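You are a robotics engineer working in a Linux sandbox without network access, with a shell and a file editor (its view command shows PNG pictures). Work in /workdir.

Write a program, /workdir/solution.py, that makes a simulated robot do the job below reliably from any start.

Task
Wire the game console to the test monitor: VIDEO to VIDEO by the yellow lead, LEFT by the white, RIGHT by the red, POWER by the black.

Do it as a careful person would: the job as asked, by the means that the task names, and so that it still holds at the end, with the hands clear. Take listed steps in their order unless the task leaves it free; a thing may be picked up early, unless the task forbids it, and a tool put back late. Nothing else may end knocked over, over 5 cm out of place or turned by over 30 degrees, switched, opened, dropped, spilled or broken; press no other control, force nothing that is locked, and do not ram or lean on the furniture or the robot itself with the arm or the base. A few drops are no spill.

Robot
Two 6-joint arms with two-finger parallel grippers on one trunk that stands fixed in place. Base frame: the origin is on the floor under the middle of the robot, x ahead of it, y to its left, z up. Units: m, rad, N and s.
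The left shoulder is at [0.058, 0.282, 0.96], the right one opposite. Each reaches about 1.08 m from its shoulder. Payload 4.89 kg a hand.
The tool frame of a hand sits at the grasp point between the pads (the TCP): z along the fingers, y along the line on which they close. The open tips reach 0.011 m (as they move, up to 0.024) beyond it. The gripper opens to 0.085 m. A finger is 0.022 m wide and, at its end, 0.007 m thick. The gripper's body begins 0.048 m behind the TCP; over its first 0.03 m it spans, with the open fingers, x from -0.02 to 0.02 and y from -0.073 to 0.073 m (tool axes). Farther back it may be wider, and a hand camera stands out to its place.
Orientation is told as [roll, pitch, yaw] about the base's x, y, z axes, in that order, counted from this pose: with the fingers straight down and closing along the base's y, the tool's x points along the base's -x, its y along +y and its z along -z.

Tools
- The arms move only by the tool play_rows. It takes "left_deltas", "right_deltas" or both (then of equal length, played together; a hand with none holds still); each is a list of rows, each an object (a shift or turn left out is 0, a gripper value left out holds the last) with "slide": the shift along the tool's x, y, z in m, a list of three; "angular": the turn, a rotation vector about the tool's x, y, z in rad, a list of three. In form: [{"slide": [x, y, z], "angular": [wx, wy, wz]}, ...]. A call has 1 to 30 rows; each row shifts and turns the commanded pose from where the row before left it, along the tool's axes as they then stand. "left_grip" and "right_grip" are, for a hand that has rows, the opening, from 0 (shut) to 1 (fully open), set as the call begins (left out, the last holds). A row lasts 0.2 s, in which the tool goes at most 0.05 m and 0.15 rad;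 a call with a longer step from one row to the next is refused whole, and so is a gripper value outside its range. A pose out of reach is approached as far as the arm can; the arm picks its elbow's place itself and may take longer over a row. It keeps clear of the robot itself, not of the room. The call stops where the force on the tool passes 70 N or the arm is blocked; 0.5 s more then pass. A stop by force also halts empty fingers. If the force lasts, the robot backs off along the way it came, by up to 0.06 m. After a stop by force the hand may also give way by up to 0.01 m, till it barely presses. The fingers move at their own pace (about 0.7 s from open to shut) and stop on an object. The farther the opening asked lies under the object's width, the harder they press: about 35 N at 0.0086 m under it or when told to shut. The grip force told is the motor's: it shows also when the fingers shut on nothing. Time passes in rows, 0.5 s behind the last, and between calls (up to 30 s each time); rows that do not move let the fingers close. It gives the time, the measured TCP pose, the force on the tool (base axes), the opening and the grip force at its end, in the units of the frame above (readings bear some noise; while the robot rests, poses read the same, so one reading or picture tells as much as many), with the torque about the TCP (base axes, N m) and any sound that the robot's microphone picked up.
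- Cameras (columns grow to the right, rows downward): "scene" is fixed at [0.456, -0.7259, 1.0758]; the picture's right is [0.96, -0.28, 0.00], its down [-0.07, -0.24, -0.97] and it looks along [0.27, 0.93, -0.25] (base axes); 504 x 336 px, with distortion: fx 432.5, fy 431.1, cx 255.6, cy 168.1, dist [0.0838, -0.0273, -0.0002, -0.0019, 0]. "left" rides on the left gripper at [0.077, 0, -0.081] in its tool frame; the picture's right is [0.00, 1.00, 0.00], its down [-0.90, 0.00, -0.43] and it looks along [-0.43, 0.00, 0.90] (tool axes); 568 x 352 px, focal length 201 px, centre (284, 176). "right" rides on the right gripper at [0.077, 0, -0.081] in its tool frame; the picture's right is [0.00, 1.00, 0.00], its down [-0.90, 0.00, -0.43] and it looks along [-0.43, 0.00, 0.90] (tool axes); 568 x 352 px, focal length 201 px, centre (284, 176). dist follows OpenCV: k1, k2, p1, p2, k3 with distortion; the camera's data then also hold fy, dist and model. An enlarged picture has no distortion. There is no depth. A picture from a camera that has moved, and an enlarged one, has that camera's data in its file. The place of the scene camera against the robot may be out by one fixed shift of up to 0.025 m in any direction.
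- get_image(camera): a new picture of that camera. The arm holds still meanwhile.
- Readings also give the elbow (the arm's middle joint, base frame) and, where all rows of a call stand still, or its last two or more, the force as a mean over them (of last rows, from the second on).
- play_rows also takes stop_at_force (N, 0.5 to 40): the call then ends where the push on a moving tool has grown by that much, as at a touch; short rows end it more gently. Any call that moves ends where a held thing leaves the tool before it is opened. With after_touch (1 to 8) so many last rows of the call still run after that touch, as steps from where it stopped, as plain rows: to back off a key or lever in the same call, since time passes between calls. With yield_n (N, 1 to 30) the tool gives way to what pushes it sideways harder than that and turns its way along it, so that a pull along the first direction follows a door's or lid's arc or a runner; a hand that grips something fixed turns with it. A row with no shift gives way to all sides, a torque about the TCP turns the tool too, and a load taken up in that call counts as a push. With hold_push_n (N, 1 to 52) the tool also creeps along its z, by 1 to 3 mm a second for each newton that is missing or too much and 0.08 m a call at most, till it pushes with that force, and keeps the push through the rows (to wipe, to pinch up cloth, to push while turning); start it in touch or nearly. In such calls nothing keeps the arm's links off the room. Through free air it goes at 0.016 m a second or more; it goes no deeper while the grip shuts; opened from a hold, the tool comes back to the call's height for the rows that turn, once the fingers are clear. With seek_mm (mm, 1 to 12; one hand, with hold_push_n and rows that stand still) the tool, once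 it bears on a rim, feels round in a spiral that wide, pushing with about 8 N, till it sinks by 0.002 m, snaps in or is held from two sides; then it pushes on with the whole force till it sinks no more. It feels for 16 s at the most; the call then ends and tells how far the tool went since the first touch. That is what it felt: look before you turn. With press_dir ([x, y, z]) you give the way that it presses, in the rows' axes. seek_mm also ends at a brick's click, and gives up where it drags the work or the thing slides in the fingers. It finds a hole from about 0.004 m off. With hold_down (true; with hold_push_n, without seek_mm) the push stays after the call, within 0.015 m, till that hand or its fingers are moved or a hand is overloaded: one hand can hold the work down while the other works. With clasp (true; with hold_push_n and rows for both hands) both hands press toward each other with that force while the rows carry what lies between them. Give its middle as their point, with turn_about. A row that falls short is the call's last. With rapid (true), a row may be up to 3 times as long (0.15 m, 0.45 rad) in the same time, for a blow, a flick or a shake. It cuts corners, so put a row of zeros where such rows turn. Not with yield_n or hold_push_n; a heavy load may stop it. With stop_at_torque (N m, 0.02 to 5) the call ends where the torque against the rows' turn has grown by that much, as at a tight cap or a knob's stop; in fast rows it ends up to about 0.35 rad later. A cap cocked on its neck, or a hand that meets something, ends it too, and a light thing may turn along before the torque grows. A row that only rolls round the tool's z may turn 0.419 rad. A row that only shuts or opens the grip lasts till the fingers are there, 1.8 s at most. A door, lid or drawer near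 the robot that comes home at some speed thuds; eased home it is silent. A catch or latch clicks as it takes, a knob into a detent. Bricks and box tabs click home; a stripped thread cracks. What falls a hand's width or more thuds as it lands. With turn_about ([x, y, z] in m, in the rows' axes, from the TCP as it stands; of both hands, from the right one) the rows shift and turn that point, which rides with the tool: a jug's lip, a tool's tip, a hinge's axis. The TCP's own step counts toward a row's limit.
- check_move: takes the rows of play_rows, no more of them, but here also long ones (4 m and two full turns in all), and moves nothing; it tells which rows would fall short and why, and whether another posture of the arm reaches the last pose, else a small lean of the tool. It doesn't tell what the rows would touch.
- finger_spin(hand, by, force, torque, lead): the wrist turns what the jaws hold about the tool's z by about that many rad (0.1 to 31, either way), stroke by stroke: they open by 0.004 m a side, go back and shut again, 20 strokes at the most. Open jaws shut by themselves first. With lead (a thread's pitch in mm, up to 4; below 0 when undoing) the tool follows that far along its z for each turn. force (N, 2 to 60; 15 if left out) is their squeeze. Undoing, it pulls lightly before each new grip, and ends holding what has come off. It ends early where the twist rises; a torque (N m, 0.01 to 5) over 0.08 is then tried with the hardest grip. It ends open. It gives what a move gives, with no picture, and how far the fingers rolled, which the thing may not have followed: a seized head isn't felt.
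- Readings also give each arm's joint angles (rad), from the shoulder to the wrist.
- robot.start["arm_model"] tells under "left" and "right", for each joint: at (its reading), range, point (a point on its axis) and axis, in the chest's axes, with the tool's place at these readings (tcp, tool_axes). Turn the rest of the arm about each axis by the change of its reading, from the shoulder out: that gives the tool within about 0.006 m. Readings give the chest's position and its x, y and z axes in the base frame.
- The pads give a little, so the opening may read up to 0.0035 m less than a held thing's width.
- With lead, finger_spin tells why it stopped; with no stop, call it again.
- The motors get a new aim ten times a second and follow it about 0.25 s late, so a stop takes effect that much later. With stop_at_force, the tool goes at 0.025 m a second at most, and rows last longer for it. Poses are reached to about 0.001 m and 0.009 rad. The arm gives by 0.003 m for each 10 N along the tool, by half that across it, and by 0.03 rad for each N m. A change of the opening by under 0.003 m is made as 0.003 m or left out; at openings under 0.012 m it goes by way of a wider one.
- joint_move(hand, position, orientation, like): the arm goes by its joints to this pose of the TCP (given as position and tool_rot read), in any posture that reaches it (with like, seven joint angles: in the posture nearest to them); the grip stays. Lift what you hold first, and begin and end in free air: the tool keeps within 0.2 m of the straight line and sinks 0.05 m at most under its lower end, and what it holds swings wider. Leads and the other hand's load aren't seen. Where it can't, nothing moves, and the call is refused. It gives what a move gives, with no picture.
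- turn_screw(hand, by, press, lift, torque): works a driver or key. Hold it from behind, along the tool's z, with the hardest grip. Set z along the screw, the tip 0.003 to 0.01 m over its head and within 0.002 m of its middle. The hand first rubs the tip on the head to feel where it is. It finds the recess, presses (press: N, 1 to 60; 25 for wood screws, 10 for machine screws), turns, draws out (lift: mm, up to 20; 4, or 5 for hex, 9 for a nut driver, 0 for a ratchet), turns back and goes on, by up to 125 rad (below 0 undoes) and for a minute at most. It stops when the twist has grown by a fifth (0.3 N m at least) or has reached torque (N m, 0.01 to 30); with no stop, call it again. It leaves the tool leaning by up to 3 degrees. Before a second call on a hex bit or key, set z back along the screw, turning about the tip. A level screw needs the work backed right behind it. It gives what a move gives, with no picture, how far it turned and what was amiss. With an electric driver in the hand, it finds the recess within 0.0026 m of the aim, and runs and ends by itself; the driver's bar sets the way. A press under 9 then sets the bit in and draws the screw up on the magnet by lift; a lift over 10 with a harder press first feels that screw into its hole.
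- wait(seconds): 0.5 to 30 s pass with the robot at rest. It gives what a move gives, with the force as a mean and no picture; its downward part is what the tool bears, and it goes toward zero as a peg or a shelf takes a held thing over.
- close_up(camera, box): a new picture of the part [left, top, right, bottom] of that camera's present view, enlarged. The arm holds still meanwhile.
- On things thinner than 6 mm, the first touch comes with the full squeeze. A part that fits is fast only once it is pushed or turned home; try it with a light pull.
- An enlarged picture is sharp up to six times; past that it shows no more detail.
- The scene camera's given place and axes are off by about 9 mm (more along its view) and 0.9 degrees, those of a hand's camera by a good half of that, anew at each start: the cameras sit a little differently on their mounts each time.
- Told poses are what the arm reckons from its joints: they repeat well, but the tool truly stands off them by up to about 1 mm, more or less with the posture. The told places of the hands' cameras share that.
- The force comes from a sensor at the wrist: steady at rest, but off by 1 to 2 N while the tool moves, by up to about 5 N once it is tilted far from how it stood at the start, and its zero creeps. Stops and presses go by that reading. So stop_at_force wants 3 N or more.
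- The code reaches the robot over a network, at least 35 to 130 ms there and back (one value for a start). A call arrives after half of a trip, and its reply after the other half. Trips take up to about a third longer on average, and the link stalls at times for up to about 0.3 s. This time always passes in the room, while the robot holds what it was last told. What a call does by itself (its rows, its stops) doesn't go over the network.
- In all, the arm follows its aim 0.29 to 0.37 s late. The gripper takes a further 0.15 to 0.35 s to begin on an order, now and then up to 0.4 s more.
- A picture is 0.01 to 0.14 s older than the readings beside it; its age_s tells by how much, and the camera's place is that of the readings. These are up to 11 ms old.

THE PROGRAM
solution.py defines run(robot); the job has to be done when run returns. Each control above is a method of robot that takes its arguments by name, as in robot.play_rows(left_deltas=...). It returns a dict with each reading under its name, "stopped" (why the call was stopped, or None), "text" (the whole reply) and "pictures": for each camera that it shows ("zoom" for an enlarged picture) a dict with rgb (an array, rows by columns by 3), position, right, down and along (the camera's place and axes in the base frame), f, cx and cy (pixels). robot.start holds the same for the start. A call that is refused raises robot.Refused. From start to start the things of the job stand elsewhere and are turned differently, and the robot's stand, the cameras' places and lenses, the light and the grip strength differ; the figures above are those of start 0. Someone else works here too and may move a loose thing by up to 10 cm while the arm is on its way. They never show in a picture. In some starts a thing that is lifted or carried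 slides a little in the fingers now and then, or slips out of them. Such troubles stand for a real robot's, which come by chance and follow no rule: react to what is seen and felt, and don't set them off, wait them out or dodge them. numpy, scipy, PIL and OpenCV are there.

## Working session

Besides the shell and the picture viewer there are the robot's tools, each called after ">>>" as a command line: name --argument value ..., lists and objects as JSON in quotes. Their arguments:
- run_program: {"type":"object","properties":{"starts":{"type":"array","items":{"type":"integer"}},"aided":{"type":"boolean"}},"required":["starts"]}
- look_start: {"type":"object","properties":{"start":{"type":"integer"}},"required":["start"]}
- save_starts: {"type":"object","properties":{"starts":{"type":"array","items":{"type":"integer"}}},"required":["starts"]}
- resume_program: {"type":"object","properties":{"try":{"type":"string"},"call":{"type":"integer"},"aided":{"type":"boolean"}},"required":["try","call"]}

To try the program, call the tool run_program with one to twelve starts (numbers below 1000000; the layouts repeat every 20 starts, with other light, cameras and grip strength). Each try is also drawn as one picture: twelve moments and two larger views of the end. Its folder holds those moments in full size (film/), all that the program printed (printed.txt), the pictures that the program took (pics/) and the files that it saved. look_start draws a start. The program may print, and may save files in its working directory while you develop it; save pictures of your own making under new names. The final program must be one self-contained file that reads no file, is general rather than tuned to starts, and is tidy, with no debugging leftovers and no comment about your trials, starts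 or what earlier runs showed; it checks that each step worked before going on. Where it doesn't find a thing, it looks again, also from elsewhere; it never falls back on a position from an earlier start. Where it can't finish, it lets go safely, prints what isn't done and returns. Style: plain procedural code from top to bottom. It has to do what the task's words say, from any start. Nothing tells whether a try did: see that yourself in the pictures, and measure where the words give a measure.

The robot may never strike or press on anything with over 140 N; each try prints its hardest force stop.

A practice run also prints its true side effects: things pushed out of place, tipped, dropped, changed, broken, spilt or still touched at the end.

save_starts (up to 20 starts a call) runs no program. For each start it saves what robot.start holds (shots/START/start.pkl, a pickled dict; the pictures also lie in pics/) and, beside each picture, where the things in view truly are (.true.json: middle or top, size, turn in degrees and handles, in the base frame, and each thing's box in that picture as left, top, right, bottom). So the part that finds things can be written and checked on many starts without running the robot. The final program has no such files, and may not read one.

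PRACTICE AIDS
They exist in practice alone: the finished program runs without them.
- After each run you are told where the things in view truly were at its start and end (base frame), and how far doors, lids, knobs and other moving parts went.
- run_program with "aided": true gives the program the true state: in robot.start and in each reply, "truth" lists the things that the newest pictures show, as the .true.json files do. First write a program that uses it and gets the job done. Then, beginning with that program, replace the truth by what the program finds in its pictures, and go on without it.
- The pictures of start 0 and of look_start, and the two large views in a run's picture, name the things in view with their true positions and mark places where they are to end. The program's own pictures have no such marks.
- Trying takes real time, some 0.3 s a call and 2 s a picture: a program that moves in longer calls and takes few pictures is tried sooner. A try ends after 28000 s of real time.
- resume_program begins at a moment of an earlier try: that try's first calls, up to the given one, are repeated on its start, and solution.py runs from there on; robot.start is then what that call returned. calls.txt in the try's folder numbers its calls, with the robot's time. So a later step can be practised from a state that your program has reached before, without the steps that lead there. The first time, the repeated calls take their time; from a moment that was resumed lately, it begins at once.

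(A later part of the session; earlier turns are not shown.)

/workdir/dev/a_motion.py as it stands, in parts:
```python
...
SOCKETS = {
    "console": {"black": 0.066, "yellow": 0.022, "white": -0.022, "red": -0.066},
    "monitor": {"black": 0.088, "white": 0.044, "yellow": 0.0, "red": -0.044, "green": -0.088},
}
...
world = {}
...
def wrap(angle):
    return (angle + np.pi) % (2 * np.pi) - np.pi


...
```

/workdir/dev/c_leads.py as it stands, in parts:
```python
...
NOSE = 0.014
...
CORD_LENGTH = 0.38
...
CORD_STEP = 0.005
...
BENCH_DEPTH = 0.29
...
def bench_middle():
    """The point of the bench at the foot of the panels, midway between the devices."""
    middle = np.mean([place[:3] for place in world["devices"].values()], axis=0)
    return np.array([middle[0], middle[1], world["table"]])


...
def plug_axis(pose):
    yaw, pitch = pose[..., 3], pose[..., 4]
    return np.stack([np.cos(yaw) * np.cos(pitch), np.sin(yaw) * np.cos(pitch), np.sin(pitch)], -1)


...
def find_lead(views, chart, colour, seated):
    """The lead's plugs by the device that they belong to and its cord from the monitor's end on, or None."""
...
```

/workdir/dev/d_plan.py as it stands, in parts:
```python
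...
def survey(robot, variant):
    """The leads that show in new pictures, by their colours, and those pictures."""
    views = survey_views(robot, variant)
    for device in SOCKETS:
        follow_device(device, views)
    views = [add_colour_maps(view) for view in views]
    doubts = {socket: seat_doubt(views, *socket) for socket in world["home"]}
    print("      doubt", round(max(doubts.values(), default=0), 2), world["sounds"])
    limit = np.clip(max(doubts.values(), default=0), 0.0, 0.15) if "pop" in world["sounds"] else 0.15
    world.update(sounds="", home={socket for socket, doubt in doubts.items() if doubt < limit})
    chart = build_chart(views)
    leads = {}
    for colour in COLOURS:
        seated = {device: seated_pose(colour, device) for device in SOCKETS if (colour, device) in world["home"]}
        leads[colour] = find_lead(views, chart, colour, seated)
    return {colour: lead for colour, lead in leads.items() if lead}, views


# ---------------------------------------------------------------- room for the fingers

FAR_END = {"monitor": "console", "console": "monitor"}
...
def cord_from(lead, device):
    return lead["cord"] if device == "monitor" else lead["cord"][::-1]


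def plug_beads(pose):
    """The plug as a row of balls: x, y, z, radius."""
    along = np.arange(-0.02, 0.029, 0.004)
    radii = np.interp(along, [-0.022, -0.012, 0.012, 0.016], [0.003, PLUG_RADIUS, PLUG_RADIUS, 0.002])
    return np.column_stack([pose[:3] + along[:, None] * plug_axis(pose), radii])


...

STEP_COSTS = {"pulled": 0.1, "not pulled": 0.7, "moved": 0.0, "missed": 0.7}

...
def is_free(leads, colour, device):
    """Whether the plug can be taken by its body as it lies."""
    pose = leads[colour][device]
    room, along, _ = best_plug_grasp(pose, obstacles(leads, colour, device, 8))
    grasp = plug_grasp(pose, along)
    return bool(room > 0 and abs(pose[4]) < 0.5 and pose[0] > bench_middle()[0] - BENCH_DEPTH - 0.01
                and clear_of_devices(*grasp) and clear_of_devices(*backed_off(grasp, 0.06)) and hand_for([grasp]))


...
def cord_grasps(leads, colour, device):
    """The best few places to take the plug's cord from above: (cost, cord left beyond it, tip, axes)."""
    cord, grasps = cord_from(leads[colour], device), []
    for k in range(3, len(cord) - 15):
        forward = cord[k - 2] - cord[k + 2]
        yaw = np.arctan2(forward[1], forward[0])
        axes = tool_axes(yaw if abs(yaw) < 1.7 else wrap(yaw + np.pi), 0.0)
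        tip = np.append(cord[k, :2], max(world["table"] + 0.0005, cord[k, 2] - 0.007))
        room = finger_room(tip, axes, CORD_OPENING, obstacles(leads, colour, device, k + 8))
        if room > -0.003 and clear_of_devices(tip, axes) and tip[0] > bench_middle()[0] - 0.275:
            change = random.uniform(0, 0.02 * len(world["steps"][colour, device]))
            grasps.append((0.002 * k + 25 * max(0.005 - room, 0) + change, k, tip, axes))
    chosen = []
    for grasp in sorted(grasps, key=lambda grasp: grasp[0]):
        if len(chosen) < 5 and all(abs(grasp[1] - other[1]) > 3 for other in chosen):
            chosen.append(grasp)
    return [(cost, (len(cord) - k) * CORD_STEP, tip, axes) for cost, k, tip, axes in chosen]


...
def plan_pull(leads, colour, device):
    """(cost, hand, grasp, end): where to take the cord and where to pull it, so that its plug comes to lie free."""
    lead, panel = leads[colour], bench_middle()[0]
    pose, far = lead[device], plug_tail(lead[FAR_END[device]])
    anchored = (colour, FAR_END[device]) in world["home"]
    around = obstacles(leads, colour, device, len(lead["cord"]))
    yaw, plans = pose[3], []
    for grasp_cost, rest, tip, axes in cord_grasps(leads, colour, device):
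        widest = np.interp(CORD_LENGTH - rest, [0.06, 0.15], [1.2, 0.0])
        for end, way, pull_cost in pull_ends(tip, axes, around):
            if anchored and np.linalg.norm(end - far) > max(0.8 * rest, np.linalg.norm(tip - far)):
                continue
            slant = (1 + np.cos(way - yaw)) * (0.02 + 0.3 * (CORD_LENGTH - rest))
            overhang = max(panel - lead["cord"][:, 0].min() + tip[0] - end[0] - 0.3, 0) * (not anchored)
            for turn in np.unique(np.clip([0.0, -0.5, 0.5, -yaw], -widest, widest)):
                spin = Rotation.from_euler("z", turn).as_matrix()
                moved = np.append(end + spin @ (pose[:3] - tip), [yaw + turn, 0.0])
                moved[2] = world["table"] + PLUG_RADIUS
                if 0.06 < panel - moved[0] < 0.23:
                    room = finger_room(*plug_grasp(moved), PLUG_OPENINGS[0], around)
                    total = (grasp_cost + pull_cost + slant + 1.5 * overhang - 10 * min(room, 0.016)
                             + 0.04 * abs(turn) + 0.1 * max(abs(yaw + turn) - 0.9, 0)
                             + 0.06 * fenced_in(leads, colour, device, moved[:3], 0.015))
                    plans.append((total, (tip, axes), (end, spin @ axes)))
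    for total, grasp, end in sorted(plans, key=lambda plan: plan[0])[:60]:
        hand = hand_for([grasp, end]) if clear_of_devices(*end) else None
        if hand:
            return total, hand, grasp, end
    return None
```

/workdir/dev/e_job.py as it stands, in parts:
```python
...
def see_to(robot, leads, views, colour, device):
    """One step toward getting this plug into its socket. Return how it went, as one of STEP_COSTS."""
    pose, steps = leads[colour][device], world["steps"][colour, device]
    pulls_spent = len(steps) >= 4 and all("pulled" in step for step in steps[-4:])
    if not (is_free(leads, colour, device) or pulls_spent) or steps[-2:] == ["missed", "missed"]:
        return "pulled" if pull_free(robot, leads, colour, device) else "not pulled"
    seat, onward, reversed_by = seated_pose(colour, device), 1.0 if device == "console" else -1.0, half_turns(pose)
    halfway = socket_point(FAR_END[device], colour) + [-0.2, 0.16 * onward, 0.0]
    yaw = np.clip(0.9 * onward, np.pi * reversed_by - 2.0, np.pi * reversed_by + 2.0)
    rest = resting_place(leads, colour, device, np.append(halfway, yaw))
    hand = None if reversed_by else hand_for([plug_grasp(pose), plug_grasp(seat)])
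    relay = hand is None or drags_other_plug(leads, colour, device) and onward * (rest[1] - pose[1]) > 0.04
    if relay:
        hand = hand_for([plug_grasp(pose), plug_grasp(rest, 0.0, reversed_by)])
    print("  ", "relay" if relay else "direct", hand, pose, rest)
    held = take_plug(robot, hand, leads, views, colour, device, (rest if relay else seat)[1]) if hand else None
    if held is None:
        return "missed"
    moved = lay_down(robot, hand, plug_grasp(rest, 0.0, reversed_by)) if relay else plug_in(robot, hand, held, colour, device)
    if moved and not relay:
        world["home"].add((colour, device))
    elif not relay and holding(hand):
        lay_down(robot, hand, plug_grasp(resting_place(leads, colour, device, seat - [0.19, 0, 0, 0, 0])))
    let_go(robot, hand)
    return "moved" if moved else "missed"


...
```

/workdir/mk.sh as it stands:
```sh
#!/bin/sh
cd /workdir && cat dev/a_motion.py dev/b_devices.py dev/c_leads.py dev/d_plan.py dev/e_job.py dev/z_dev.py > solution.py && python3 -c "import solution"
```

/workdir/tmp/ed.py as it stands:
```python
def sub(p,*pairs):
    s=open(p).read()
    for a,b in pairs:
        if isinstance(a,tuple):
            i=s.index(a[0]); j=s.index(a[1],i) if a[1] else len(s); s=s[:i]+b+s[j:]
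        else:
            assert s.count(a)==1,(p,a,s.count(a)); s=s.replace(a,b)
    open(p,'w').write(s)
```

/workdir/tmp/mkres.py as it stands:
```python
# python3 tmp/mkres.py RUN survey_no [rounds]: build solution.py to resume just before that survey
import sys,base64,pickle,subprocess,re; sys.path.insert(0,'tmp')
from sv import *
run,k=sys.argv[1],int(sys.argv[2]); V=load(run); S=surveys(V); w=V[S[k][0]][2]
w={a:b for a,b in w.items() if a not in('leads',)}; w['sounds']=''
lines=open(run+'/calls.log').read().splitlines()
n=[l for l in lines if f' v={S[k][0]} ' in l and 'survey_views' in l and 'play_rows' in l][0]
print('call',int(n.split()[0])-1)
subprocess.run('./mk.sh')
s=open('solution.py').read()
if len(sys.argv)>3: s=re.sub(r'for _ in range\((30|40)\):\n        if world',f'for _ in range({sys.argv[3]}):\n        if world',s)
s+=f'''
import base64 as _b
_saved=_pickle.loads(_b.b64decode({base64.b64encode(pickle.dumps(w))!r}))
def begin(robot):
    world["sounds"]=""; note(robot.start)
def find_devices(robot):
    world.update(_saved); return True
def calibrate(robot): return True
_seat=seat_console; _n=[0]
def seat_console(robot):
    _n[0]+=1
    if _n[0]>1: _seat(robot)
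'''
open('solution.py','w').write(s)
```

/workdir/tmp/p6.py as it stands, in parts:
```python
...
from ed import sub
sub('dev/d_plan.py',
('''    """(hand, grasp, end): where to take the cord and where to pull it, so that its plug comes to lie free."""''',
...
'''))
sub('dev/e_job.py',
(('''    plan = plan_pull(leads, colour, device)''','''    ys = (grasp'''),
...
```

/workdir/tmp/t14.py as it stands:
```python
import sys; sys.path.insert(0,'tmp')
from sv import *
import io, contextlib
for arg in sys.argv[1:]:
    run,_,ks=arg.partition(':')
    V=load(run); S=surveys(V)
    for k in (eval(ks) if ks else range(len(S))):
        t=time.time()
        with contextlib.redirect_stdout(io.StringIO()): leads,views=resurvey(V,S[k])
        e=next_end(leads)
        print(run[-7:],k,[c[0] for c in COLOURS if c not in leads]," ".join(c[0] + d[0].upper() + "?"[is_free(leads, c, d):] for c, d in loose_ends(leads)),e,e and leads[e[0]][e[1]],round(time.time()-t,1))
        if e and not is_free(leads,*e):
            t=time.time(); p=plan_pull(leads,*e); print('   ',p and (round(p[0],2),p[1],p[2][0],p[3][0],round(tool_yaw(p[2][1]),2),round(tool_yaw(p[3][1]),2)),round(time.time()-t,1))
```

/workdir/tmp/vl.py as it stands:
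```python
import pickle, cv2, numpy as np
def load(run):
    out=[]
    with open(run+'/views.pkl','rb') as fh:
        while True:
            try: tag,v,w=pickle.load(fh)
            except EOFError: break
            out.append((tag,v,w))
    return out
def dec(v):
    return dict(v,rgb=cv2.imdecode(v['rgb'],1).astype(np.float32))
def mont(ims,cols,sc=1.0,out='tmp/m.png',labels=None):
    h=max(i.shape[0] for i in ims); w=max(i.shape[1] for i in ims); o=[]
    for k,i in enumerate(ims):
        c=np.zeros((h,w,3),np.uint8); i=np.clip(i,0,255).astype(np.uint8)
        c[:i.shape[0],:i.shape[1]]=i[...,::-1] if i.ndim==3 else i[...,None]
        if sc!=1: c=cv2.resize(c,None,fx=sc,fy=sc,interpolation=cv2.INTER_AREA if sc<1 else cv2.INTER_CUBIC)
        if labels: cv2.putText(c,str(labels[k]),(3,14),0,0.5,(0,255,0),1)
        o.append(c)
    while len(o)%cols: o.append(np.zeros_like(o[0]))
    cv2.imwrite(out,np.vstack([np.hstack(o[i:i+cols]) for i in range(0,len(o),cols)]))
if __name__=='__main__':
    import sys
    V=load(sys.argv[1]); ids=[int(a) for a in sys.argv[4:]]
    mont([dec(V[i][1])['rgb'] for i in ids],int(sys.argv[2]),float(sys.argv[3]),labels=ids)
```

View /workdir/tmp/m.png

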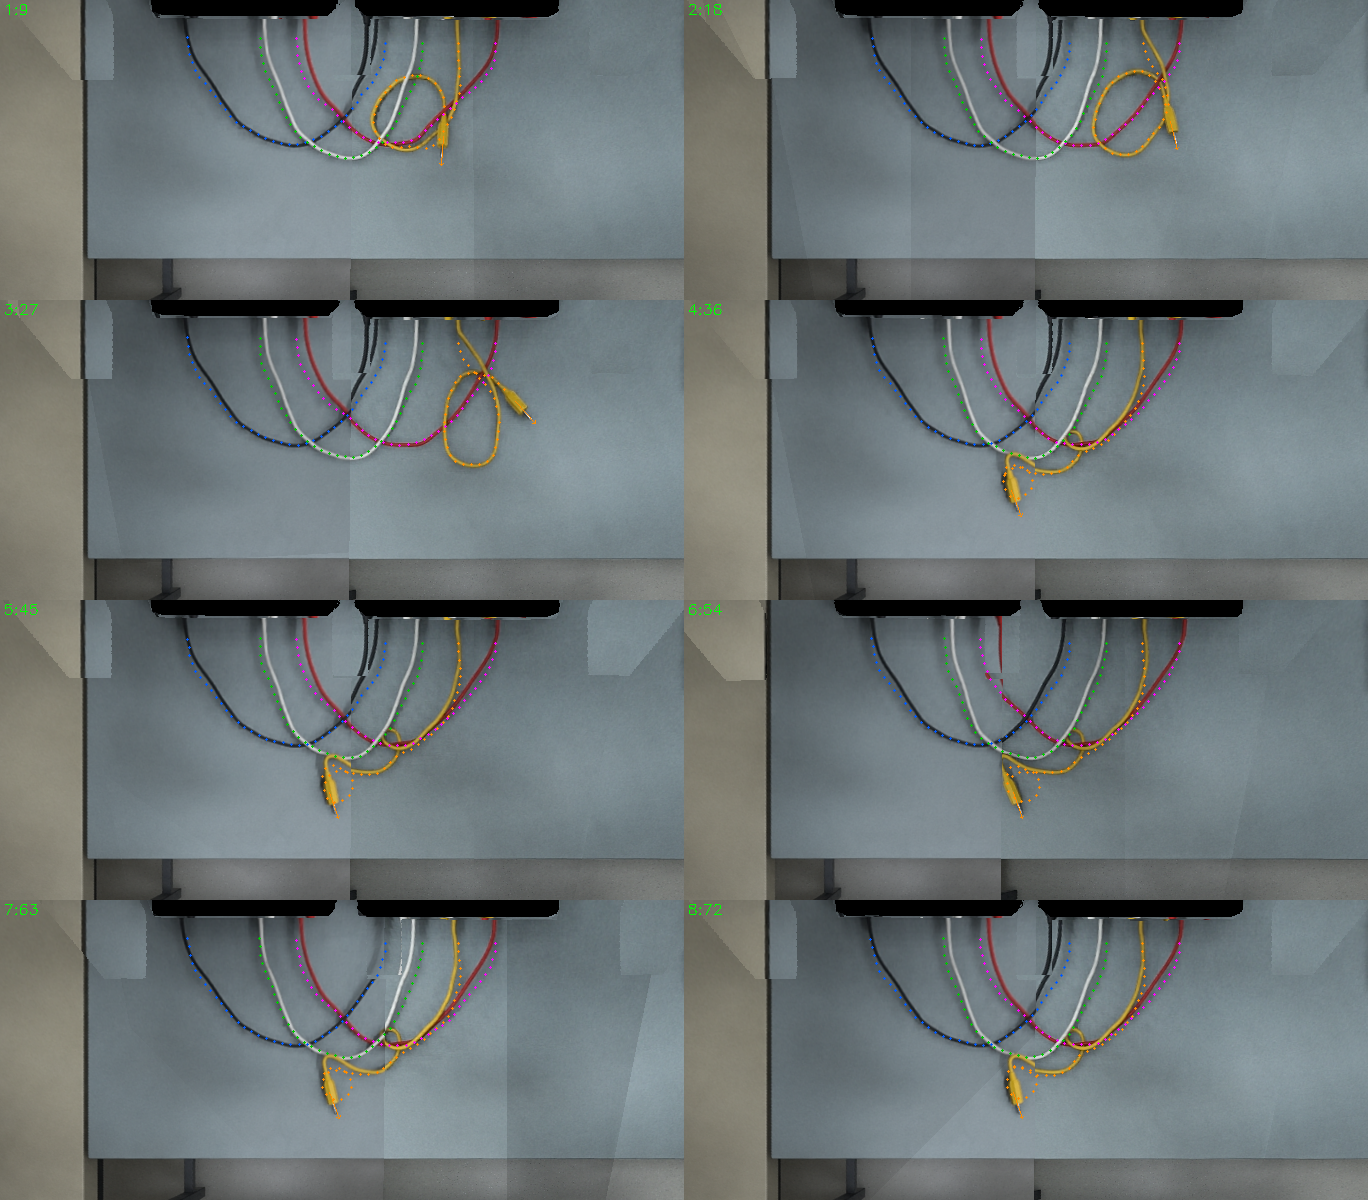

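```bash
cd /workdir && cat > tmp/p7.py <<'EOF'
import sys; sys.path.insert(0,'tmp')
from ed import sub
sub('dev/d_plan.py',
('''def plug_beads(pose):''','''def outline_from(lead, device):
    """Points along the whole lead, from the nose of one plug to that of the other."""
    noses = [lead[d][:3] + NOSE * plug_axis(lead[d]) for d in (device, FAR_END[device])]
    return np.vstack([noses[0], cord_from(lead, device), noses[1]])


def crosses_itself(line):
    """Whether the first half of the line crosses its second half, as seen from above."""
    def left_of(start, end, point):
        return ((end - start).conj() * (point - start)).imag > 0

    first, second = np.array_split(line[:, 0] + 1j * line[:, 1], 2)
    a, b, c, d = first[:-1, None], first[1:, None], second[:-1], second[1:]
    return bool(np.any((left_of(a, b, c) != left_of(a, b, d)) & (left_of(c, d, a) != left_of(c, d, b))))


def plug_beads(pose):'''),
('''    """Whether the plug can be taken by its body as it lies."""
''','''    """Whether the plug can be taken by its body as it lies. Lifting a crossed end might coil the cord."""
'''),
('''    return bool(room > 0 and abs(pose[4]) < 0.5 and pose[0] > bench_middle()[0] - BENCH_DEPTH - 0.01
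''','''    return bool(room > 0 and abs(pose[4]) < 0.5 and pose[0] > bench_middle()[0] - BENCH_DEPTH - 0.01
                and not crosses_itself(outline_from(leads[colour], device))
'''),
('''(cost, cord left beyond it, tip, axes)''','''(cost, number of the cord's point, tip, axes)'''),
('''    return [(cost, (len(cord) - k) * CORD_STEP, tip, axes) for cost, k, tip, axes in chosen]
''','''    return chosen
'''),
('''        if len(chosen) < 5 and all(abs(grasp[1] - other[1]) > 3 for other in chosen):''','''        if len(chosen) < 8 and all(abs(grasp[1] - other[1]) > 3 for other in chosen):'''),
('''    yaw, plans = pose[3], []
    for grasp_cost, rest, tip, axes in cord_grasps(leads, colour, device):
        widest = np.interp(CORD_LENGTH - rest, [0.06, 0.15], [1.2, 0.0])
''','''    yaw, line, plans = pose[3], outline_from(lead, device), []
    for grasp_cost, k, tip, axes in cord_grasps(leads, colour, device):
        before, rest = k * CORD_STEP, (len(lead["cord"]) - k) * CORD_STEP
        widest = np.interp(before, [0.06, 0.15], [1.2, 0.0])
'''),
("(0.02 + 0.3 * (CORD_LENGTH - rest))","(0.02 + 0.3 * before)"),
('''                    total = (grasp_cost + pull_cost + slant + 1.5 * overhang - 10 * min(room, 0.016)
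''','''                    crossed = crosses_itself(np.vstack([end + (line[:k + 2] - tip) @ spin.T, line[k + 14:]]))
                    total = (grasp_cost + pull_cost + slant + 1.5 * overhang - 10 * min(room, 0.016) + 0.4 * crossed
'''),
('''        leads[colour] = find_lead(views, chart, colour, seated)
''','''        leads[colour] = find_lead(views, chart, colour, seated)
        for device in SOCKETS if leads[colour] else []:
            pose = leads[colour][device]
            if abs(pose[3]) > 5.5 or "turned" in world["steps"][colour, device]:
                pose[3] = wrap(pose[3])
'''),
('''"moved": 0.0, "missed": 0.7}''','''"turned": 0.0, "moved": 0.0, "missed": 0.7}'''))
sub('dev/e_job.py',
('''    return "moved" if moved else "missed"
''','''    return "missed" if not moved else "turned" if reversed_by else "moved"
'''))
EOF
python3 tmp/p7.py; python3 tmp/t14.py runs/010_start105:"range(7,12)" runs/011_start105:"(1,2,3,4,9,10)" 
```

```text
tart105 7 [] yC? yM? ('yellow', 'console') [ 0.7049 -0.2382  0.7472 -0.7922 -0.0873] 4.5
    (np.float64(0.08), 'right', array([ 0.5696, -0.0911,  0.7412]), array([ 0.506 , -0.1547,  0.7412]), np.float64(0.34), np.float64(0.34)) 0.7
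tart105 8 [] yC? yM? ('yellow', 'console') [ 0.6297 -0.2643  0.7484 -1.924  -0.1572] 2.7
    (np.float64(-0.01), 'right', array([ 0.6552, -0.1973,  0.7548]), array([ 0.634 , -0.1761,  0.7548]), np.float64(1.3), np.float64(2.5)) 0.7
tart105 9 [] yC? yM? ('yellow', 'monitor') [ 0.4634 -0.1392  0.7479  4.3856  0.0417] 2.4
    (np.float64(0.28), 'right', array([ 0.4765, -0.0993,  0.7412]), array([ 0.5543, -0.0215,  0.7412]), np.float64(1.3), np.float64(0.8)) 0.4
tart105 10 [] yC? ('yellow', 'console') [ 0.5756 -0.0869  0.7474 -3.2814 -0.0265] 1.7
    (np.float64(0.45), 'right', array([ 0.6553, -0.0522,  0.745 ]), array([ 0.62  , -0.0169,  0.745 ]), np.float64(-1.29), np.float64(-1.29)) 0.3
tart105 11 [] yC? ('yellow', 'console') [ 0.5635 -0.0838  0.7474 -2.9094 -0.0052] 1.7
    (np.float64(0.21), 'right', array([ 0.6402, -0.0462,  0.7533]), array([ 0.619 , -0.025 ,  0.7533]), np.float64(1.41), np.float64(1.41)) 0.3
tart105 1 [] yC? ('yellow', 'console') [ 0.5971 -0.1156  0.7521 -3.1976  0.0884] 2.0
    (np.float64(0.43), 'right', array([ 0.5863, -0.1042,  0.754 ]), array([ 0.636 , -0.2243,  0.754 ]), np.float64(-0.98), np.float64(-0.98)) 0.5
tart105 2 [] yC? ('yellow', 'console') [ 0.6149 -0.1667  0.751  -2.8841 -0.0964] 2.3
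    (np.float64(0.26), 'right', array([ 0.6741, -0.1185,  0.7412]), array([ 0.6279, -0.0994,  0.7412]), np.float64(-1.3), np.float64(-1.8)) 0.5
tart105 3 [] yC? ('yellow', 'console') [ 0.6384 -0.2023  0.7466 -2.4066  0.0159] 2.5
    (np.float64(0.12), 'right', array([ 0.6612, -0.1301,  0.7412]), array([ 0.6258, -0.0947,  0.7412]), np.float64(-0.54), np.float64(-0.54)) 0.7
tart105 4 [] yC? ('yellow', 'console') [ 0.5319  0.0239  0.7505 -2.7666 -0.3152] 2.4
    (np.float64(0.11), 'left', array([0.5343, 0.0003, 0.7718]), array([0.5555, 0.0216, 0.7718]), np.float64(-0.44), np.float64(0.76)) 0.8
tart105 9 [] yC? ('yellow', 'console') [ 0.5467  0.0279  0.7503  2.1502 -0.2856] 2.7
    (np.float64(-0.05), 'left', array([0.5202, 0.047 , 0.7412]), array([0.5317, 0.0193, 0.7412]), np.float64(0.82), np.float64(-0.38)) 0.9
tart105 10 [] yC? ('yellow', 'console') [ 0.5468  0.0282  0.7504 -4.1374 -0.3046] 2.8
    (np.float64(0.21), 'left', array([0.5595, 0.0541, 0.7412]), array([0.5133, 0.035 , 0.7412]), np.float64(-1.18), np.float64(0.02)) 0.8
```

```bash
cd /workdir && sed -i 's/    print("   cord seen".*$/    print("   cord seen", sample(close, close[colour], across[None]).max().round(1))/' dev/e_job.py && python3 tmp/mkres.py runs/010_start105 10 14
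```

```text
call 275
```

>>> resume_program --try "010_start105" --call 275

```text
start 105: the program ran to its end; ended at 645 s after 217 calls; force stops 0; side effects: none; picture: runs/012_start105/film.png
truly, at the start (base frame, m): white lead middle [0.559, 0.269, 0.743]; white plug middle [0.681, 0.279, 0.746], turned -101.0 degrees; white plug middle [0.663, 0.215, 0.746], turned -101.0 degrees; black lead middle [0.536, 0.126, 0.743]; black plug middle [0.656, 0.133, 0.746], turned -102.0 degrees; black plug middle [0.637, 0.069, 0.746], turned -102.0 degrees; red lead middle [0.538, -0.079, 0.744]; red plug middle [0.654, -0.031, 0.746], turned -80.0 degrees; red plug middle [0.651, -0.094, 0.746], turned -80.0 degrees; yellow lead middle [0.561, -0.164, 0.744]; yellow plug middle [0.675, -0.158, 0.746], turned -106.0 degrees; yellow plug middle [0.67, -0.221, 0.746], turned -102.0 degrees; test monitor middle [0.815, -0.135, 0.847], turned -90.0 degrees; yellow arcade button middle [0.535, 0.494, 0.755], turned -90.0 degrees; blue arcade button middle [0.597, 0.494, 0.755], turned -90.0 degrees; contact rubber middle [0.689, -0.454, 0.756], turned -90.0 degrees
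truly, at the end (base frame, m): white lead middle [0.631, 0.006, 0.769]; white plug middle [0.739, 0.103, 0.774], turned -90.0 degrees; white plug middle [0.739, -0.091, 0.774], turned -90.0 degrees; black lead middle [0.638, 0.071, 0.768]; black plug middle [0.736, 0.191, 0.774], turned -88.0 degrees; black plug middle [0.736, -0.047, 0.774], turned -90.0 degrees; red lead middle [0.642, -0.045, 0.766]; red plug middle [0.739, 0.059, 0.774], turned -90.0 degrees; red plug middle [0.739, -0.179, 0.774], turned -91.0 degrees; yellow lead middle [0.618, -0.031, 0.759]; yellow plug middle [0.738, -0.135, 0.774], turned 90.0 degrees; yellow plug middle [0.529, 0.025, 0.747], turned 161.0 degrees; contact rubber middle [0.689, -0.454, 0.756], turned -90.0 degrees; direction key middle [0.6, -0.56, 0.746], turned -70.0 degrees; contact rubber middle [0.689, -0.53, 0.756], turned -90.0 degrees; ribbed rest middle [0.72, -0.492, 0.747], turned -90.0 degrees
      doubt -0.11 
survey 7 yC? lost: [] -> ('yellow', 'console')
   pull right [ 0.6581 -0.0575  0.7434] [ 0.6228 -0.0221  0.7434] -1.43 -1.43
   cord seen 1.0
      doubt -0.06 
survey 7 yC? lost: [] -> ('yellow', 'console')
   pull right [ 0.6516 -0.052   0.7484] [ 0.6304 -0.0308  0.7484] -1.64 -1.64
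   cord seen 1.0
      doubt -0.08 
survey 7 yC? lost: [] -> ('yellow', 'console')
   pull right [ 0.6459 -0.0483  0.7443] [ 0.6247 -0.0271  0.7443] -1.64 -1.64
   cord seen 1.0
      doubt -0.06 
survey 7 yC? lost: [] -> ('yellow', 'console')
   pull right [ 0.6432 -0.0466  0.7452] [ 0.622  -0.0254  0.7452] -1.62 -1.62
   cord seen 1.0
      doubt -0.08 
survey 7 yC? lost: [] -> ('yellow', 'console')
   relay right [ 0.573  -0.1046  0.7475 -2.7482 -0.0373] [ 0.5348  0.0261  0.7467 -1.1416  0.    ]
   close look [ 0.5731 -0.1049  0.7474 -2.7557 -0.0487] 0.84
      doubt -0.1 
survey 7  lost: ['yellow'] -> None
      doubt -0.11 
survey 7  lost: ['yellow'] -> None
      doubt -0.02 
survey 7 yC? lost: [] -> ('yellow', 'console')
   pull left [0.5255 0.0198 0.7475] [0.537  0.0475 0.7475] -0.96 0.04
   cord seen 1.0
      doubt -0.04 
survey 7 yC? lost: [] -> ('yellow', 'console')
   pull left [0.5284 0.0206 0.7421] [0.5399 0.0484 0.7421] -0.91 0.15
   cord seen 1.0
      doubt -0.02 
survey 7 yC? lost: [] -> ('yellow', 'console')
   pull left [0.529  0.0166 0.7432] [0.5405 0.0443 0.7432] -0.68 0.38
   cord seen 1.0
      doubt -0.03 
survey 7 yC? lost: [] -> ('yellow', 'console')
   pull left [0.5446 0.0064 0.7412] [0.5446 0.0364 0.7412] 0.15 1.35
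   cord seen 0.0
      doubt -0.09 
survey 7  lost: ['yellow'] -> None
      doubt -0.09 
survey 7  lost: ['yellow'] -> None
      doubt -0.09 
survey 7 yC? lost: [] -> ('yellow', 'console')
   relay left [ 0.5316  0.0223  0.7478 -2.1383  0.0002] [ 0.535   0.0256  0.7467 -1.1416  0.    ]
   close look [ 0.5316  0.022   0.7476 -2.1443  0.0122] 0.93
Not done: the yellow lead isn't plugged into the console.
real 605 cpu 53
```

```bash
cd /workdir && python3 tmp/sv.py runs/012_start105 1 2 4 5 7 13 >/dev/null; grep pull_free runs/012_start105/calls.log | grep -v close_up | head -16 | cut -c1-230
```

```text
11 t=339.8 v=8 play_rows move_both<reach_in<pull_free<see_to {'right_deltas': 12, 'right_grip': 0.165, 'left_deltas': 12} | left [0.55, 0.3773, 0.9613] [0.0, 0.0, 0.004] F[-0.1, 0.2, 0.4] o0.0851 | right [0.6583, -0.0572, 0.8021] 
13 t=341.1 v=9 play_rows pull_free<see_to {'right_deltas': 2} | right [0.658, -0.0585, 0.756] [-0.003, -0.002, -1.431] F[1.1, -0.5, -0.8] o0.0134 
14 t=342.9 v=9 play_rows pull_free<see_to {'stop_at_force': 5, 'right_deltas': 5} | right [0.6582, -0.0563, 0.7433] [0.007, 0.002, -1.431] F[0.4, -1.3, -0.2] o0.0134 
15 t=344.6 v=9 play_rows set_opening<pull_free<see_to {'right_deltas': 3, 'right_grip': 0.0} | right [0.658, -0.0565, 0.7433] [0.005, 0.0, -1.431] F[0.3, -1.4, 0.2] o0.0026 
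16 t=347.8 v=9 play_rows draw_along<pull_free<see_to {'stop_at_force': 5, 'right_deltas': 8} | right [0.6231, -0.0227, 0.7477] [0.005, 0.0, -1.431] F[1.8, -0.4, -0.4] o0.0026 
17 t=348.7 v=9 play_rows pull_free<see_to {'stop_at_force': 3, 'right_deltas': 1} | right [0.623, -0.0226, 0.7439] [0.005, 0.0, -1.431] F[0.0, -0.5, 0.1] o0.0026 
18 t=350.4 v=9 play_rows set_opening<let_go<pull_free<see_to {'right_deltas': 3, 'right_grip': 0.165} | right [0.6228, -0.0225, 0.7439] [-0.002, 0.005, -1.431] F[1.2, -0.4, -0.1] o0.0144 
19 t=359.5 v=9 play_rows let_go<pull_free<see_to {'stop_at_force': 5, 'right_deltas': 8} | right [0.622, -0.0221, 0.9506] [-0.002, 0.005, -1.431] F[1.0, -0.3, -0.1] o0.0144 
30 t=370.9 v=17 play_rows move_both<reach_in<pull_free<see_to {'right_deltas': 13, 'right_grip': 0.165, 'left_deltas': 13} | left [0.5512, 0.37, 0.9604] [-0.002, -0.007, -0.003] F[-0.2, -0.1, 0.2] o0.0851 | right [0.6514, -0.0522,
32 t=372.1 v=18 play_rows pull_free<see_to {'right_deltas': 2} | right [0.651, -0.052, 0.7609] [-0.009, -0.002, -1.639] F[0.8, -1.4, -0.3] o0.0144 
33 t=373.9 v=18 play_rows pull_free<see_to {'stop_at_force': 5, 'right_deltas': 5} | right [0.6514, -0.0521, 0.7485] [0.003, 0.003, -1.639] F[0.6, -0.8, 0.0] o0.0144 
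34 t=375.8 v=18 play_rows set_opening<pull_free<see_to {'right_deltas': 3, 'right_grip': 0.0} | right [0.6514, -0.0521, 0.7485] [0.003, 0.003, -1.639] F[0.6, -0.7, 0.2] o0.0029 
35 t=378.0 v=18 play_rows draw_along<pull_free<see_to {'stop_at_force': 5, 'right_deltas': 5} | right [0.6301, -0.0303, 0.7519] [0.0, -0.005, -1.639] F[1.2, -0.7, 0.5] o0.0029 
36 t=379.3 v=18 play_rows pull_free<see_to {'stop_at_force': 3, 'right_deltas': 3} | right [0.6305, -0.0307, 0.7439] [0.0, -0.005, -1.639] F[0.8, 0.0, -0.6] o0.0029 
37 t=381.1 v=18 play_rows set_opening<let_go<pull_free<see_to {'right_deltas': 3, 'right_grip': 0.165} | right [0.6305, -0.0307, 0.7439] [0.0, -0.005, -1.639] F[0.7, -0.4, -0.5] o0.0141 
38 t=390.1 v=18 play_rows let_go<pull_free<see_to {'stop_at_force': 5, 'right_deltas': 7} | right [0.6297, -0.0311, 0.9504] [0.002, -0.005, -1.639] F[1.0, -0.5, -0.5] o0.0141 
```

View /workdir/tmp/m.png

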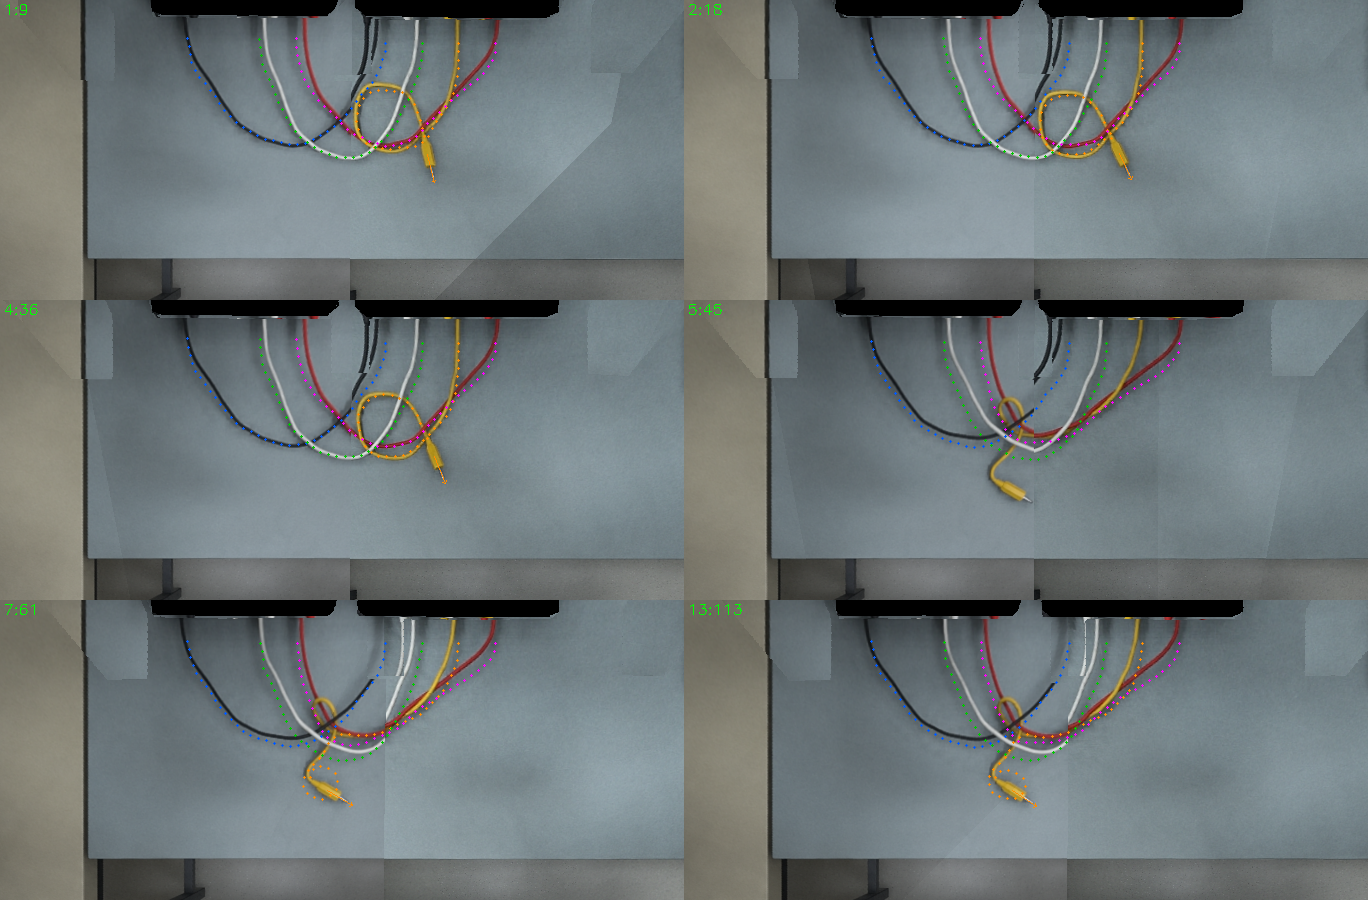

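```bash
cd /workdir && ./mk.sh && rm -rf keep/dev013 && cp -r dev keep/dev013
```

```text
(no output)
```

>>> run_program --starts '[111,112,114,115,117,119,120,123,125,130,128,126]'

```text
start 111: the program ran to its end; ended at 626 s after 377 calls; force stops 0; side effects: none; picture: runs/013_start111/film.png
truly, at the start (base frame, m): white lead middle [0.662, 0.348, 0.743]; white plug middle [0.783, 0.328, 0.746], turned -114.0 degrees; white plug middle [0.751, 0.271, 0.746], turned -114.0 degrees; black lead middle [0.679, 0.141, 0.743]; black plug middle [0.8, 0.135, 0.746], turned -108.0 degrees; black plug middle [0.773, 0.074, 0.746], turned -108.0 degrees; red lead middle [0.657, -0.004, 0.744]; red plug middle [0.789, 0.031, 0.746], turned -87.0 degrees; red plug middle [0.754, -0.043, 0.746], turned -87.0 degrees; yellow lead middle [0.666, -0.093, 0.744]; yellow plug middle [0.786, -0.109, 0.746], turned -112.0 degrees; yellow plug middle [0.758, -0.169, 0.746], turned -113.0 degrees; test monitor middle [0.915, -0.085, 0.847], turned -90.0 degrees; contact rubber middle [0.789, -0.404, 0.756], turned -90.0 degrees; ribbed rest middle [0.82, -0.442, 0.747], turned -90.0 degrees; contact rubber middle [0.789, -0.48, 0.756], turned -90.0 degrees
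truly, at the end (base frame, m): white lead middle [0.731, 0.051, 0.757]; white plug middle [0.839, 0.143, 0.774], turned -90.0 degrees; white plug middle [0.838, -0.041, 0.774], turned -90.0 degrees; black lead middle [0.738, 0.117, 0.756]; black plug middle [0.837, 0.231, 0.774], turned -90.0 degrees; black plug middle [0.836, 0.003, 0.774], turned -90.0 degrees; red lead middle [0.738, -0.017, 0.757]; red plug middle [0.839, 0.099, 0.774], turned -90.0 degrees; red plug middle [0.839, -0.129, 0.774], turned -90.0 degrees; yellow lead middle [0.746, 0.05, 0.762]; yellow plug middle [0.839, 0.187, 0.774], turned -90.0 degrees; yellow plug middle [0.839, -0.085, 0.774], turned -90.0 degrees; test monitor middle [0.915, -0.085, 0.847], turned -90.0 degrees; contact rubber middle [0.789, -0.404, 0.756], turned -90.0 degrees; blue arcade button middle [0.697, 0.544, 0.755], turned -90.0 degrees; game console middle [0.916, 0.165, 0.772], turned -90.0 degrees
353  0.0281  0.7472 -0.9     0.    ]
   close look [ 0.6566  0.0476  0.749  -1.2377 -0.044 ] 0.79
   rings True [-0.0003 -0.0007  0.    ]
   held [-0.6819  0.      0.974   0.0586] [-1.2135 -0.2668  1.4831 -0.3506] 0.75
   held [-1.2135 -0.2668  1.4831 -0.3506] [-1.6341 -0.1474  1.9853 -0.5455] 0.69
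   held [-1.6341 -0.1474  1.9853 -0.5455] [-1.8081  0.2591  1.6931 -0.4459] 0.72
   front error [-0.0005 -0.0001  0.0001]
   push short 0.0032 [-2.3  1.6  0.4]  heard: snap True
      doubt -0.14  heard: snap
survey 6 yC? yM lost: [] -> ('yellow', 'console')
   pull right [ 0.6607 -0.0311  0.7417] [ 0.6145 -0.012   0.7417] -0.22 -0.55
   cord seen 1.0
      doubt -0.12 
survey 6 yC? yM lost: [] -> ('yellow', 'console')
   pull right [ 0.6433 -0.0222  0.7417] [ 0.6221 -0.001   0.7417] -0.51 -1.01
   cord seen 1.0
      doubt -0.14 
survey 6 yC? yM lost: [] -> ('yellow', 'console')
   pull right [ 0.6476 -0.0195  0.7417] [ 0.6199 -0.008   0.7417] -0.82 -1.32
   cord seen 1.0
      doubt -0.14 
survey 6 yC yM lost: [] -> ('yellow', 'console')
   relay right [ 0.6606 -0.0818  0.7469 -1.1015  0.0321] [0.6355 0.0751 0.7472 0.9    0.    ]
   close look [ 0.6607 -0.0818  0.7465 -1.0973  0.0131] 0.88
      doubt -0.16 
survey 6 yC yM lost: [] -> ('yellow', 'monitor')
   direct right [ 0.668  -0.1067  0.7465 -0.446   0.0043] [ 0.6354  0.0122  0.7472 -0.9     0.    ]
   close look [ 0.668  -0.1069  0.7464 -0.4443 -0.003 ] 1.0
   rings True [-0.0002 -0.0002  0.    ]
   held [0.2139 0.     0.2966 0.1719] [-0.1226  0.2836  0.395   0.2978] 0.74
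   held [-0.1226  0.2836  0.395   0.2978] [-0.3799  0.3285  0.0759  0.0712] 0.68
   held [-0.3799  0.3285  0.0759  0.0712] [-0.793   0.4044  0.5193  0.2277] 0.69
   front error [-0.0002 -0.0006  0.0004]
   push short 0.0011 [-15.8  -0.1  -0.3]  heard: snap False
      doubt -0.13  heard: snap
survey 7 yC lost: [] -> ('yellow', 'console')
   direct left [0.6505 0.0867 0.747  1.4234 0.037 ] [0.6356 0.0903 0.7472 0.9    0.    ]
   close look [ 0.6502  0.0868  0.7474  1.4162 -0.0005] 0.98
   rings True [-0.0006 -0.0003  0.    ]
   held [-0.1349  0.      0.6658 -0.0001] [-0.3829 -0.0197  0.7123 -0.1594] 0.76
   held [-0.3829 -0.0197  0.7123 -0.1594] [-0.1568 -0.0704  0.6957 -0.1861] 0.73
   held [-0.1568 -0.0704  0.6957 -0.1861] [-0.3059 -0.0098  0.8308 -0.2207] 0.74
   front error [-0.0002  0.0001 -0.0001]
   push short 0.0009 [-15.6   0.9   0.3]  heard: snap False
      doubt -0.12  heard: snap
survey 8  lost: [] -> None
real 1382 cpu 102

start 112: the program ran to its end; ended at 514 s after 306 calls; force stops 0; side effects: none; picture: runs/013_start112/film.png
truly, at the start (base frame, m): white lead middle [0.58, 0.197, 0.743]; white plug middle [0.702, 0.187, 0.746], turned -110.0 degrees; white plug middle [0.674, 0.127, 0.746], turned -110.0 degrees; black lead middle [0.525, 0.0, 0.743]; black plug middle [0.634, 0.052, 0.746], turned -80.0 degrees; black plug middle [0.64, -0.014, 0.746], turned -80.0 degrees; red lead middle [0.542, -0.116, 0.743]; red plug middle [0.665, -0.115, 0.746], turned -105.0 degrees; red plug middle [0.642, -0.177, 0.746], turned -105.0 degrees; yellow lead middle [0.464, -0.257, 0.741]; yellow plug middle [0.584, -0.235, 0.746], turned -95.0 degrees; yellow plug middle [0.573, -0.3, 0.746], turned -94.0 degrees; test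 monitor middle [0.815, -0.185, 0.847], turned -90.0 degrees; game console middle [0.815, 0.065, 0.772], turned -90.0 degrees; yellow arcade button middle [0.535, 0.444, 0.755], turned -90.0 degrees; blue arcade button middle [0.597, 0.444, 0.755], turned -90.0 degrees
truly, at the end (base frame, m): white lead middle [0.631, -0.049, 0.758]; white plug middle [0.738, 0.043, 0.774], turned -90.0 degrees; white plug middle [0.739, -0.141, 0.774], turned -90.0 degrees; black lead middle [0.637, 0.017, 0.757]; black plug middle [0.737, 0.131, 0.774], turned -90.0 degrees; black plug middle [0.736, -0.097, 0.774], turned -91.0 degrees; red lead middle [0.638, -0.116, 0.756]; red plug middle [0.739, -0.001, 0.774], turned -90.0 degrees; red plug middle [0.739, -0.229, 0.774], turned -90.0 degrees; yellow lead middle [0.647, -0.05, 0.76]; yellow plug middle [0.739, 0.087, 0.774], turned -90.0 degrees; yellow plug middle [0.739, -0.185, 0.774], turned -90.0 degrees; test monitor middle [0.815, -0.185, 0.847], turned -90.0 degrees; contact rubber middle [0.689, -0.504, 0.756], turned -90.0 degrees; blue arcade button middle [0.597, 0.444, 0.755], turned -90.0 degrees; game console middle [0.816, 0.065, 0.772], turned -90.0 degrees
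 0.    ]
   held [ 0.3848  0.      0.986  -0.0007] [ 0.3862 -0.1487  1.605   0.4386] 0.7
   held [ 0.3862 -0.1487  1.605   0.4386] [-0.126   0.0877  1.0722 -0.1029] 0.66
   front error [-0.0009  0.0002 -0.0002]
   push short 0.0009 [-12.   -1.4   3.4]  heard: snap False
      doubt -0.12  heard: snap
survey 5 yC wC wM? lost: [] -> ('yellow', 'console')
   direct left [ 0.5403 -0.0244  0.7462  1.4169  0.0469] [ 0.5349 -0.0263  0.746   0.9     0.    ]
   close look [ 0.5404 -0.0245  0.7456  1.4107 -0.0047] 1.0
   rings True [0.0002 0.0003 0.    ]
   held [-0.0795  0.      0.7636 -0.116 ] [-0.4261 -0.0442  1.0943 -1.0078] 0.74
   held [-0.4261 -0.0442  1.0943 -1.0078] [-0.1122 -0.0255  0.3867 -0.9876] 0.74
   held [-0.1122 -0.0255  0.3867 -0.9876] [ 0.2652 -0.0921  0.5763 -0.7646] 0.74
   front error [-0.0006  0.0006  0.0001]
   push short 0.0004 [-14.    2.5   0.7]  heard: snap False
      doubt -0.14  heard: snap
survey 6 wC wM? lost: [] -> ('white', 'monitor')
   pull left [0.6339 0.1402 0.7405] [0.6126 0.1614 0.7405] -0.28 -0.28
   cord seen 1.0
      doubt -0.13 
survey 6 wC wM lost: [] -> ('white', 'monitor')
   relay left [ 0.65    0.149   0.7471 -0.3042  0.0069] [ 0.5499 -0.0435  0.746  -0.9     0.    ]
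   close look [ 0.6506  0.1492  0.7463 -0.297  -0.0368] 0.93
      doubt -0.14 
survey 6 wC wM lost: [] -> ('white', 'console')
   direct left [ 0.699   0.1839  0.7461  0.2229 -0.065 ] [0.5349 0.0324 0.746  0.9    0.    ]
   close look [ 0.6991  0.1845  0.7459  0.2244 -0.0489] 0.92
   rings True [0.0001 0.0005 0.    ]
   held [-0.504   0.      0.706   0.1144] [-1.2696 -0.2344  0.7645 -0.1975] 0.74
   held [-1.2696 -0.2344  0.7645 -0.1975] [-1.5277 -0.032   0.5527 -0.309 ] 0.63
   front error [ 0.0002 -0.0002 -0.0004]
   push short 0.0015 [3.2 1.  0.1]  heard: snap True
      doubt -0.11  heard: snap
survey 7 wM lost: [] -> ('white', 'monitor')
   direct right [ 0.5512 -0.0566  0.7483 -1.2821  0.0457] [ 0.5351 -0.1185  0.746  -0.9     0.    ]
   close look [ 0.5511 -0.0569  0.7478 -1.2646 -0.0258] 0.67
   rings True [-0.0008  0.001   0.    ]
   held [-0.6431  0.      0.487   0.    ] [-1.7497 -0.1643  1.182  -0.5835] 0.72
   held [-1.7497 -0.1643  1.182  -0.5835] [-1.0685 -0.1945  1.0047 -0.4153] 0.71
   held [-1.0685 -0.1945  1.0047 -0.4153] [-1.5505  0.0243  1.445  -0.4897] 0.71
   front error [-0.0006 -0.0001  0.0005]
   push short 0.0012 [-14.5   0.2   2.3]  heard: snap False
      doubt -0.12  heard: snap
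survey 8  lost: [] -> None
real 1166 cpu 91

start 114: the program ran to its end; ended at 506 s after 281 calls; force stops 0; side effects: none; picture: runs/013_start114/film.png
truly, at the start (base frame, m): white lead middle [0.609, 0.13, 0.743]; white plug middle [0.693, 0.215, 0.746], turned -66.0 degrees; white plug middle [0.732, 0.147, 0.746], turned -64.0 degrees; black lead middle [0.575, 0.1, 0.744]; black plug middle [0.696, 0.09, 0.746], turned -109.0 degrees; black plug middle [0.666, 0.032, 0.746], turned -111.0 degrees; red lead middle [0.586, -0.095, 0.743]; red plug middle [0.7, -0.051, 0.746], turned -84.0 degrees; red plug middle [0.701, -0.117, 0.746], turned -84.0 degrees; yellow lead middle [0.574, -0.253, 0.743]; yellow plug middle [0.696, -0.253, 0.746], turned -105.0 degrees; yellow plug middle [0.673, -0.315, 0.746], turned -105.0 degrees; test monitor middle [0.848, -0.184, 0.847], turned -90.0 degrees; contact rubber middle [0.739, -0.504, 0.756], turned -90.0 degrees; yellow arcade button middle [0.585, 0.444, 0.755], turned -90.0 degrees; blue arcade button middle [0.647, 0.444, 0.755], turned -90.0 degrees
truly, at the end (base frame, m): white lead middle [0.672, -0.047, 0.757]; white plug middle [0.789, 0.036, 0.774], turned -90.0 degrees; white plug middle [0.772, -0.14, 0.774], turned -91.0 degrees; black lead middle [0.678, 0.017, 0.757]; black plug middle [0.787, 0.124, 0.774], turned -90.0 degrees; black plug middle [0.77, -0.096, 0.774], turned -91.0 degrees; red lead middle [0.678, -0.114, 0.757]; red plug middle [0.789, -0.008, 0.774], turned -90.0 degrees; red plug middle [0.771, -0.228, 0.774], turned -91.0 degrees; yellow lead middle [0.686, -0.05, 0.762]; yellow plug middle [0.789, 0.08, 0.774], turned -90.0 degrees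; yellow plug middle [0.772, -0.184, 0.774], turned -90.0 degrees; test monitor middle [0.848, -0.184, 0.847], turned -90.0 degrees; contact rubber middle [0.739, -0.504, 0.756], turned -90.0 degrees; blue arcade button middle [0.647, 0.444, 0.755], turned -90.0 degrees; game console middle [0.866, 0.058, 0.772], turned -90.0 degrees
 0.6911  0.2136  0.748   0.5076 -0.0792] [0.5772 0.0201 0.7468 0.9    0.    ]
   close look [ 0.6912  0.2137  0.748   0.4976 -0.0761] 0.78
   rings True [0.0013 0.0006 0.    ]
   held [-0.1394  0.     -0.1492 -0.3439] [-0.6381 -0.1755  0.458   0.02  ] 0.75
   held [-0.6381 -0.1755  0.458   0.02  ] [-0.7062 -0.1982  0.3059  0.0841] 0.66
   held [-0.7062 -0.1982  0.3059  0.0841] [-0.8656 -0.5324  0.2303 -0.0911] 0.64
   front error [-0.      0.     -0.0003]
   push short 0.0022 [-3.2 -0.8 -1.8]  heard: snap True
      doubt -0.15  heard: snap
survey 5 yC yM wM lost: [] -> ('white', 'monitor')
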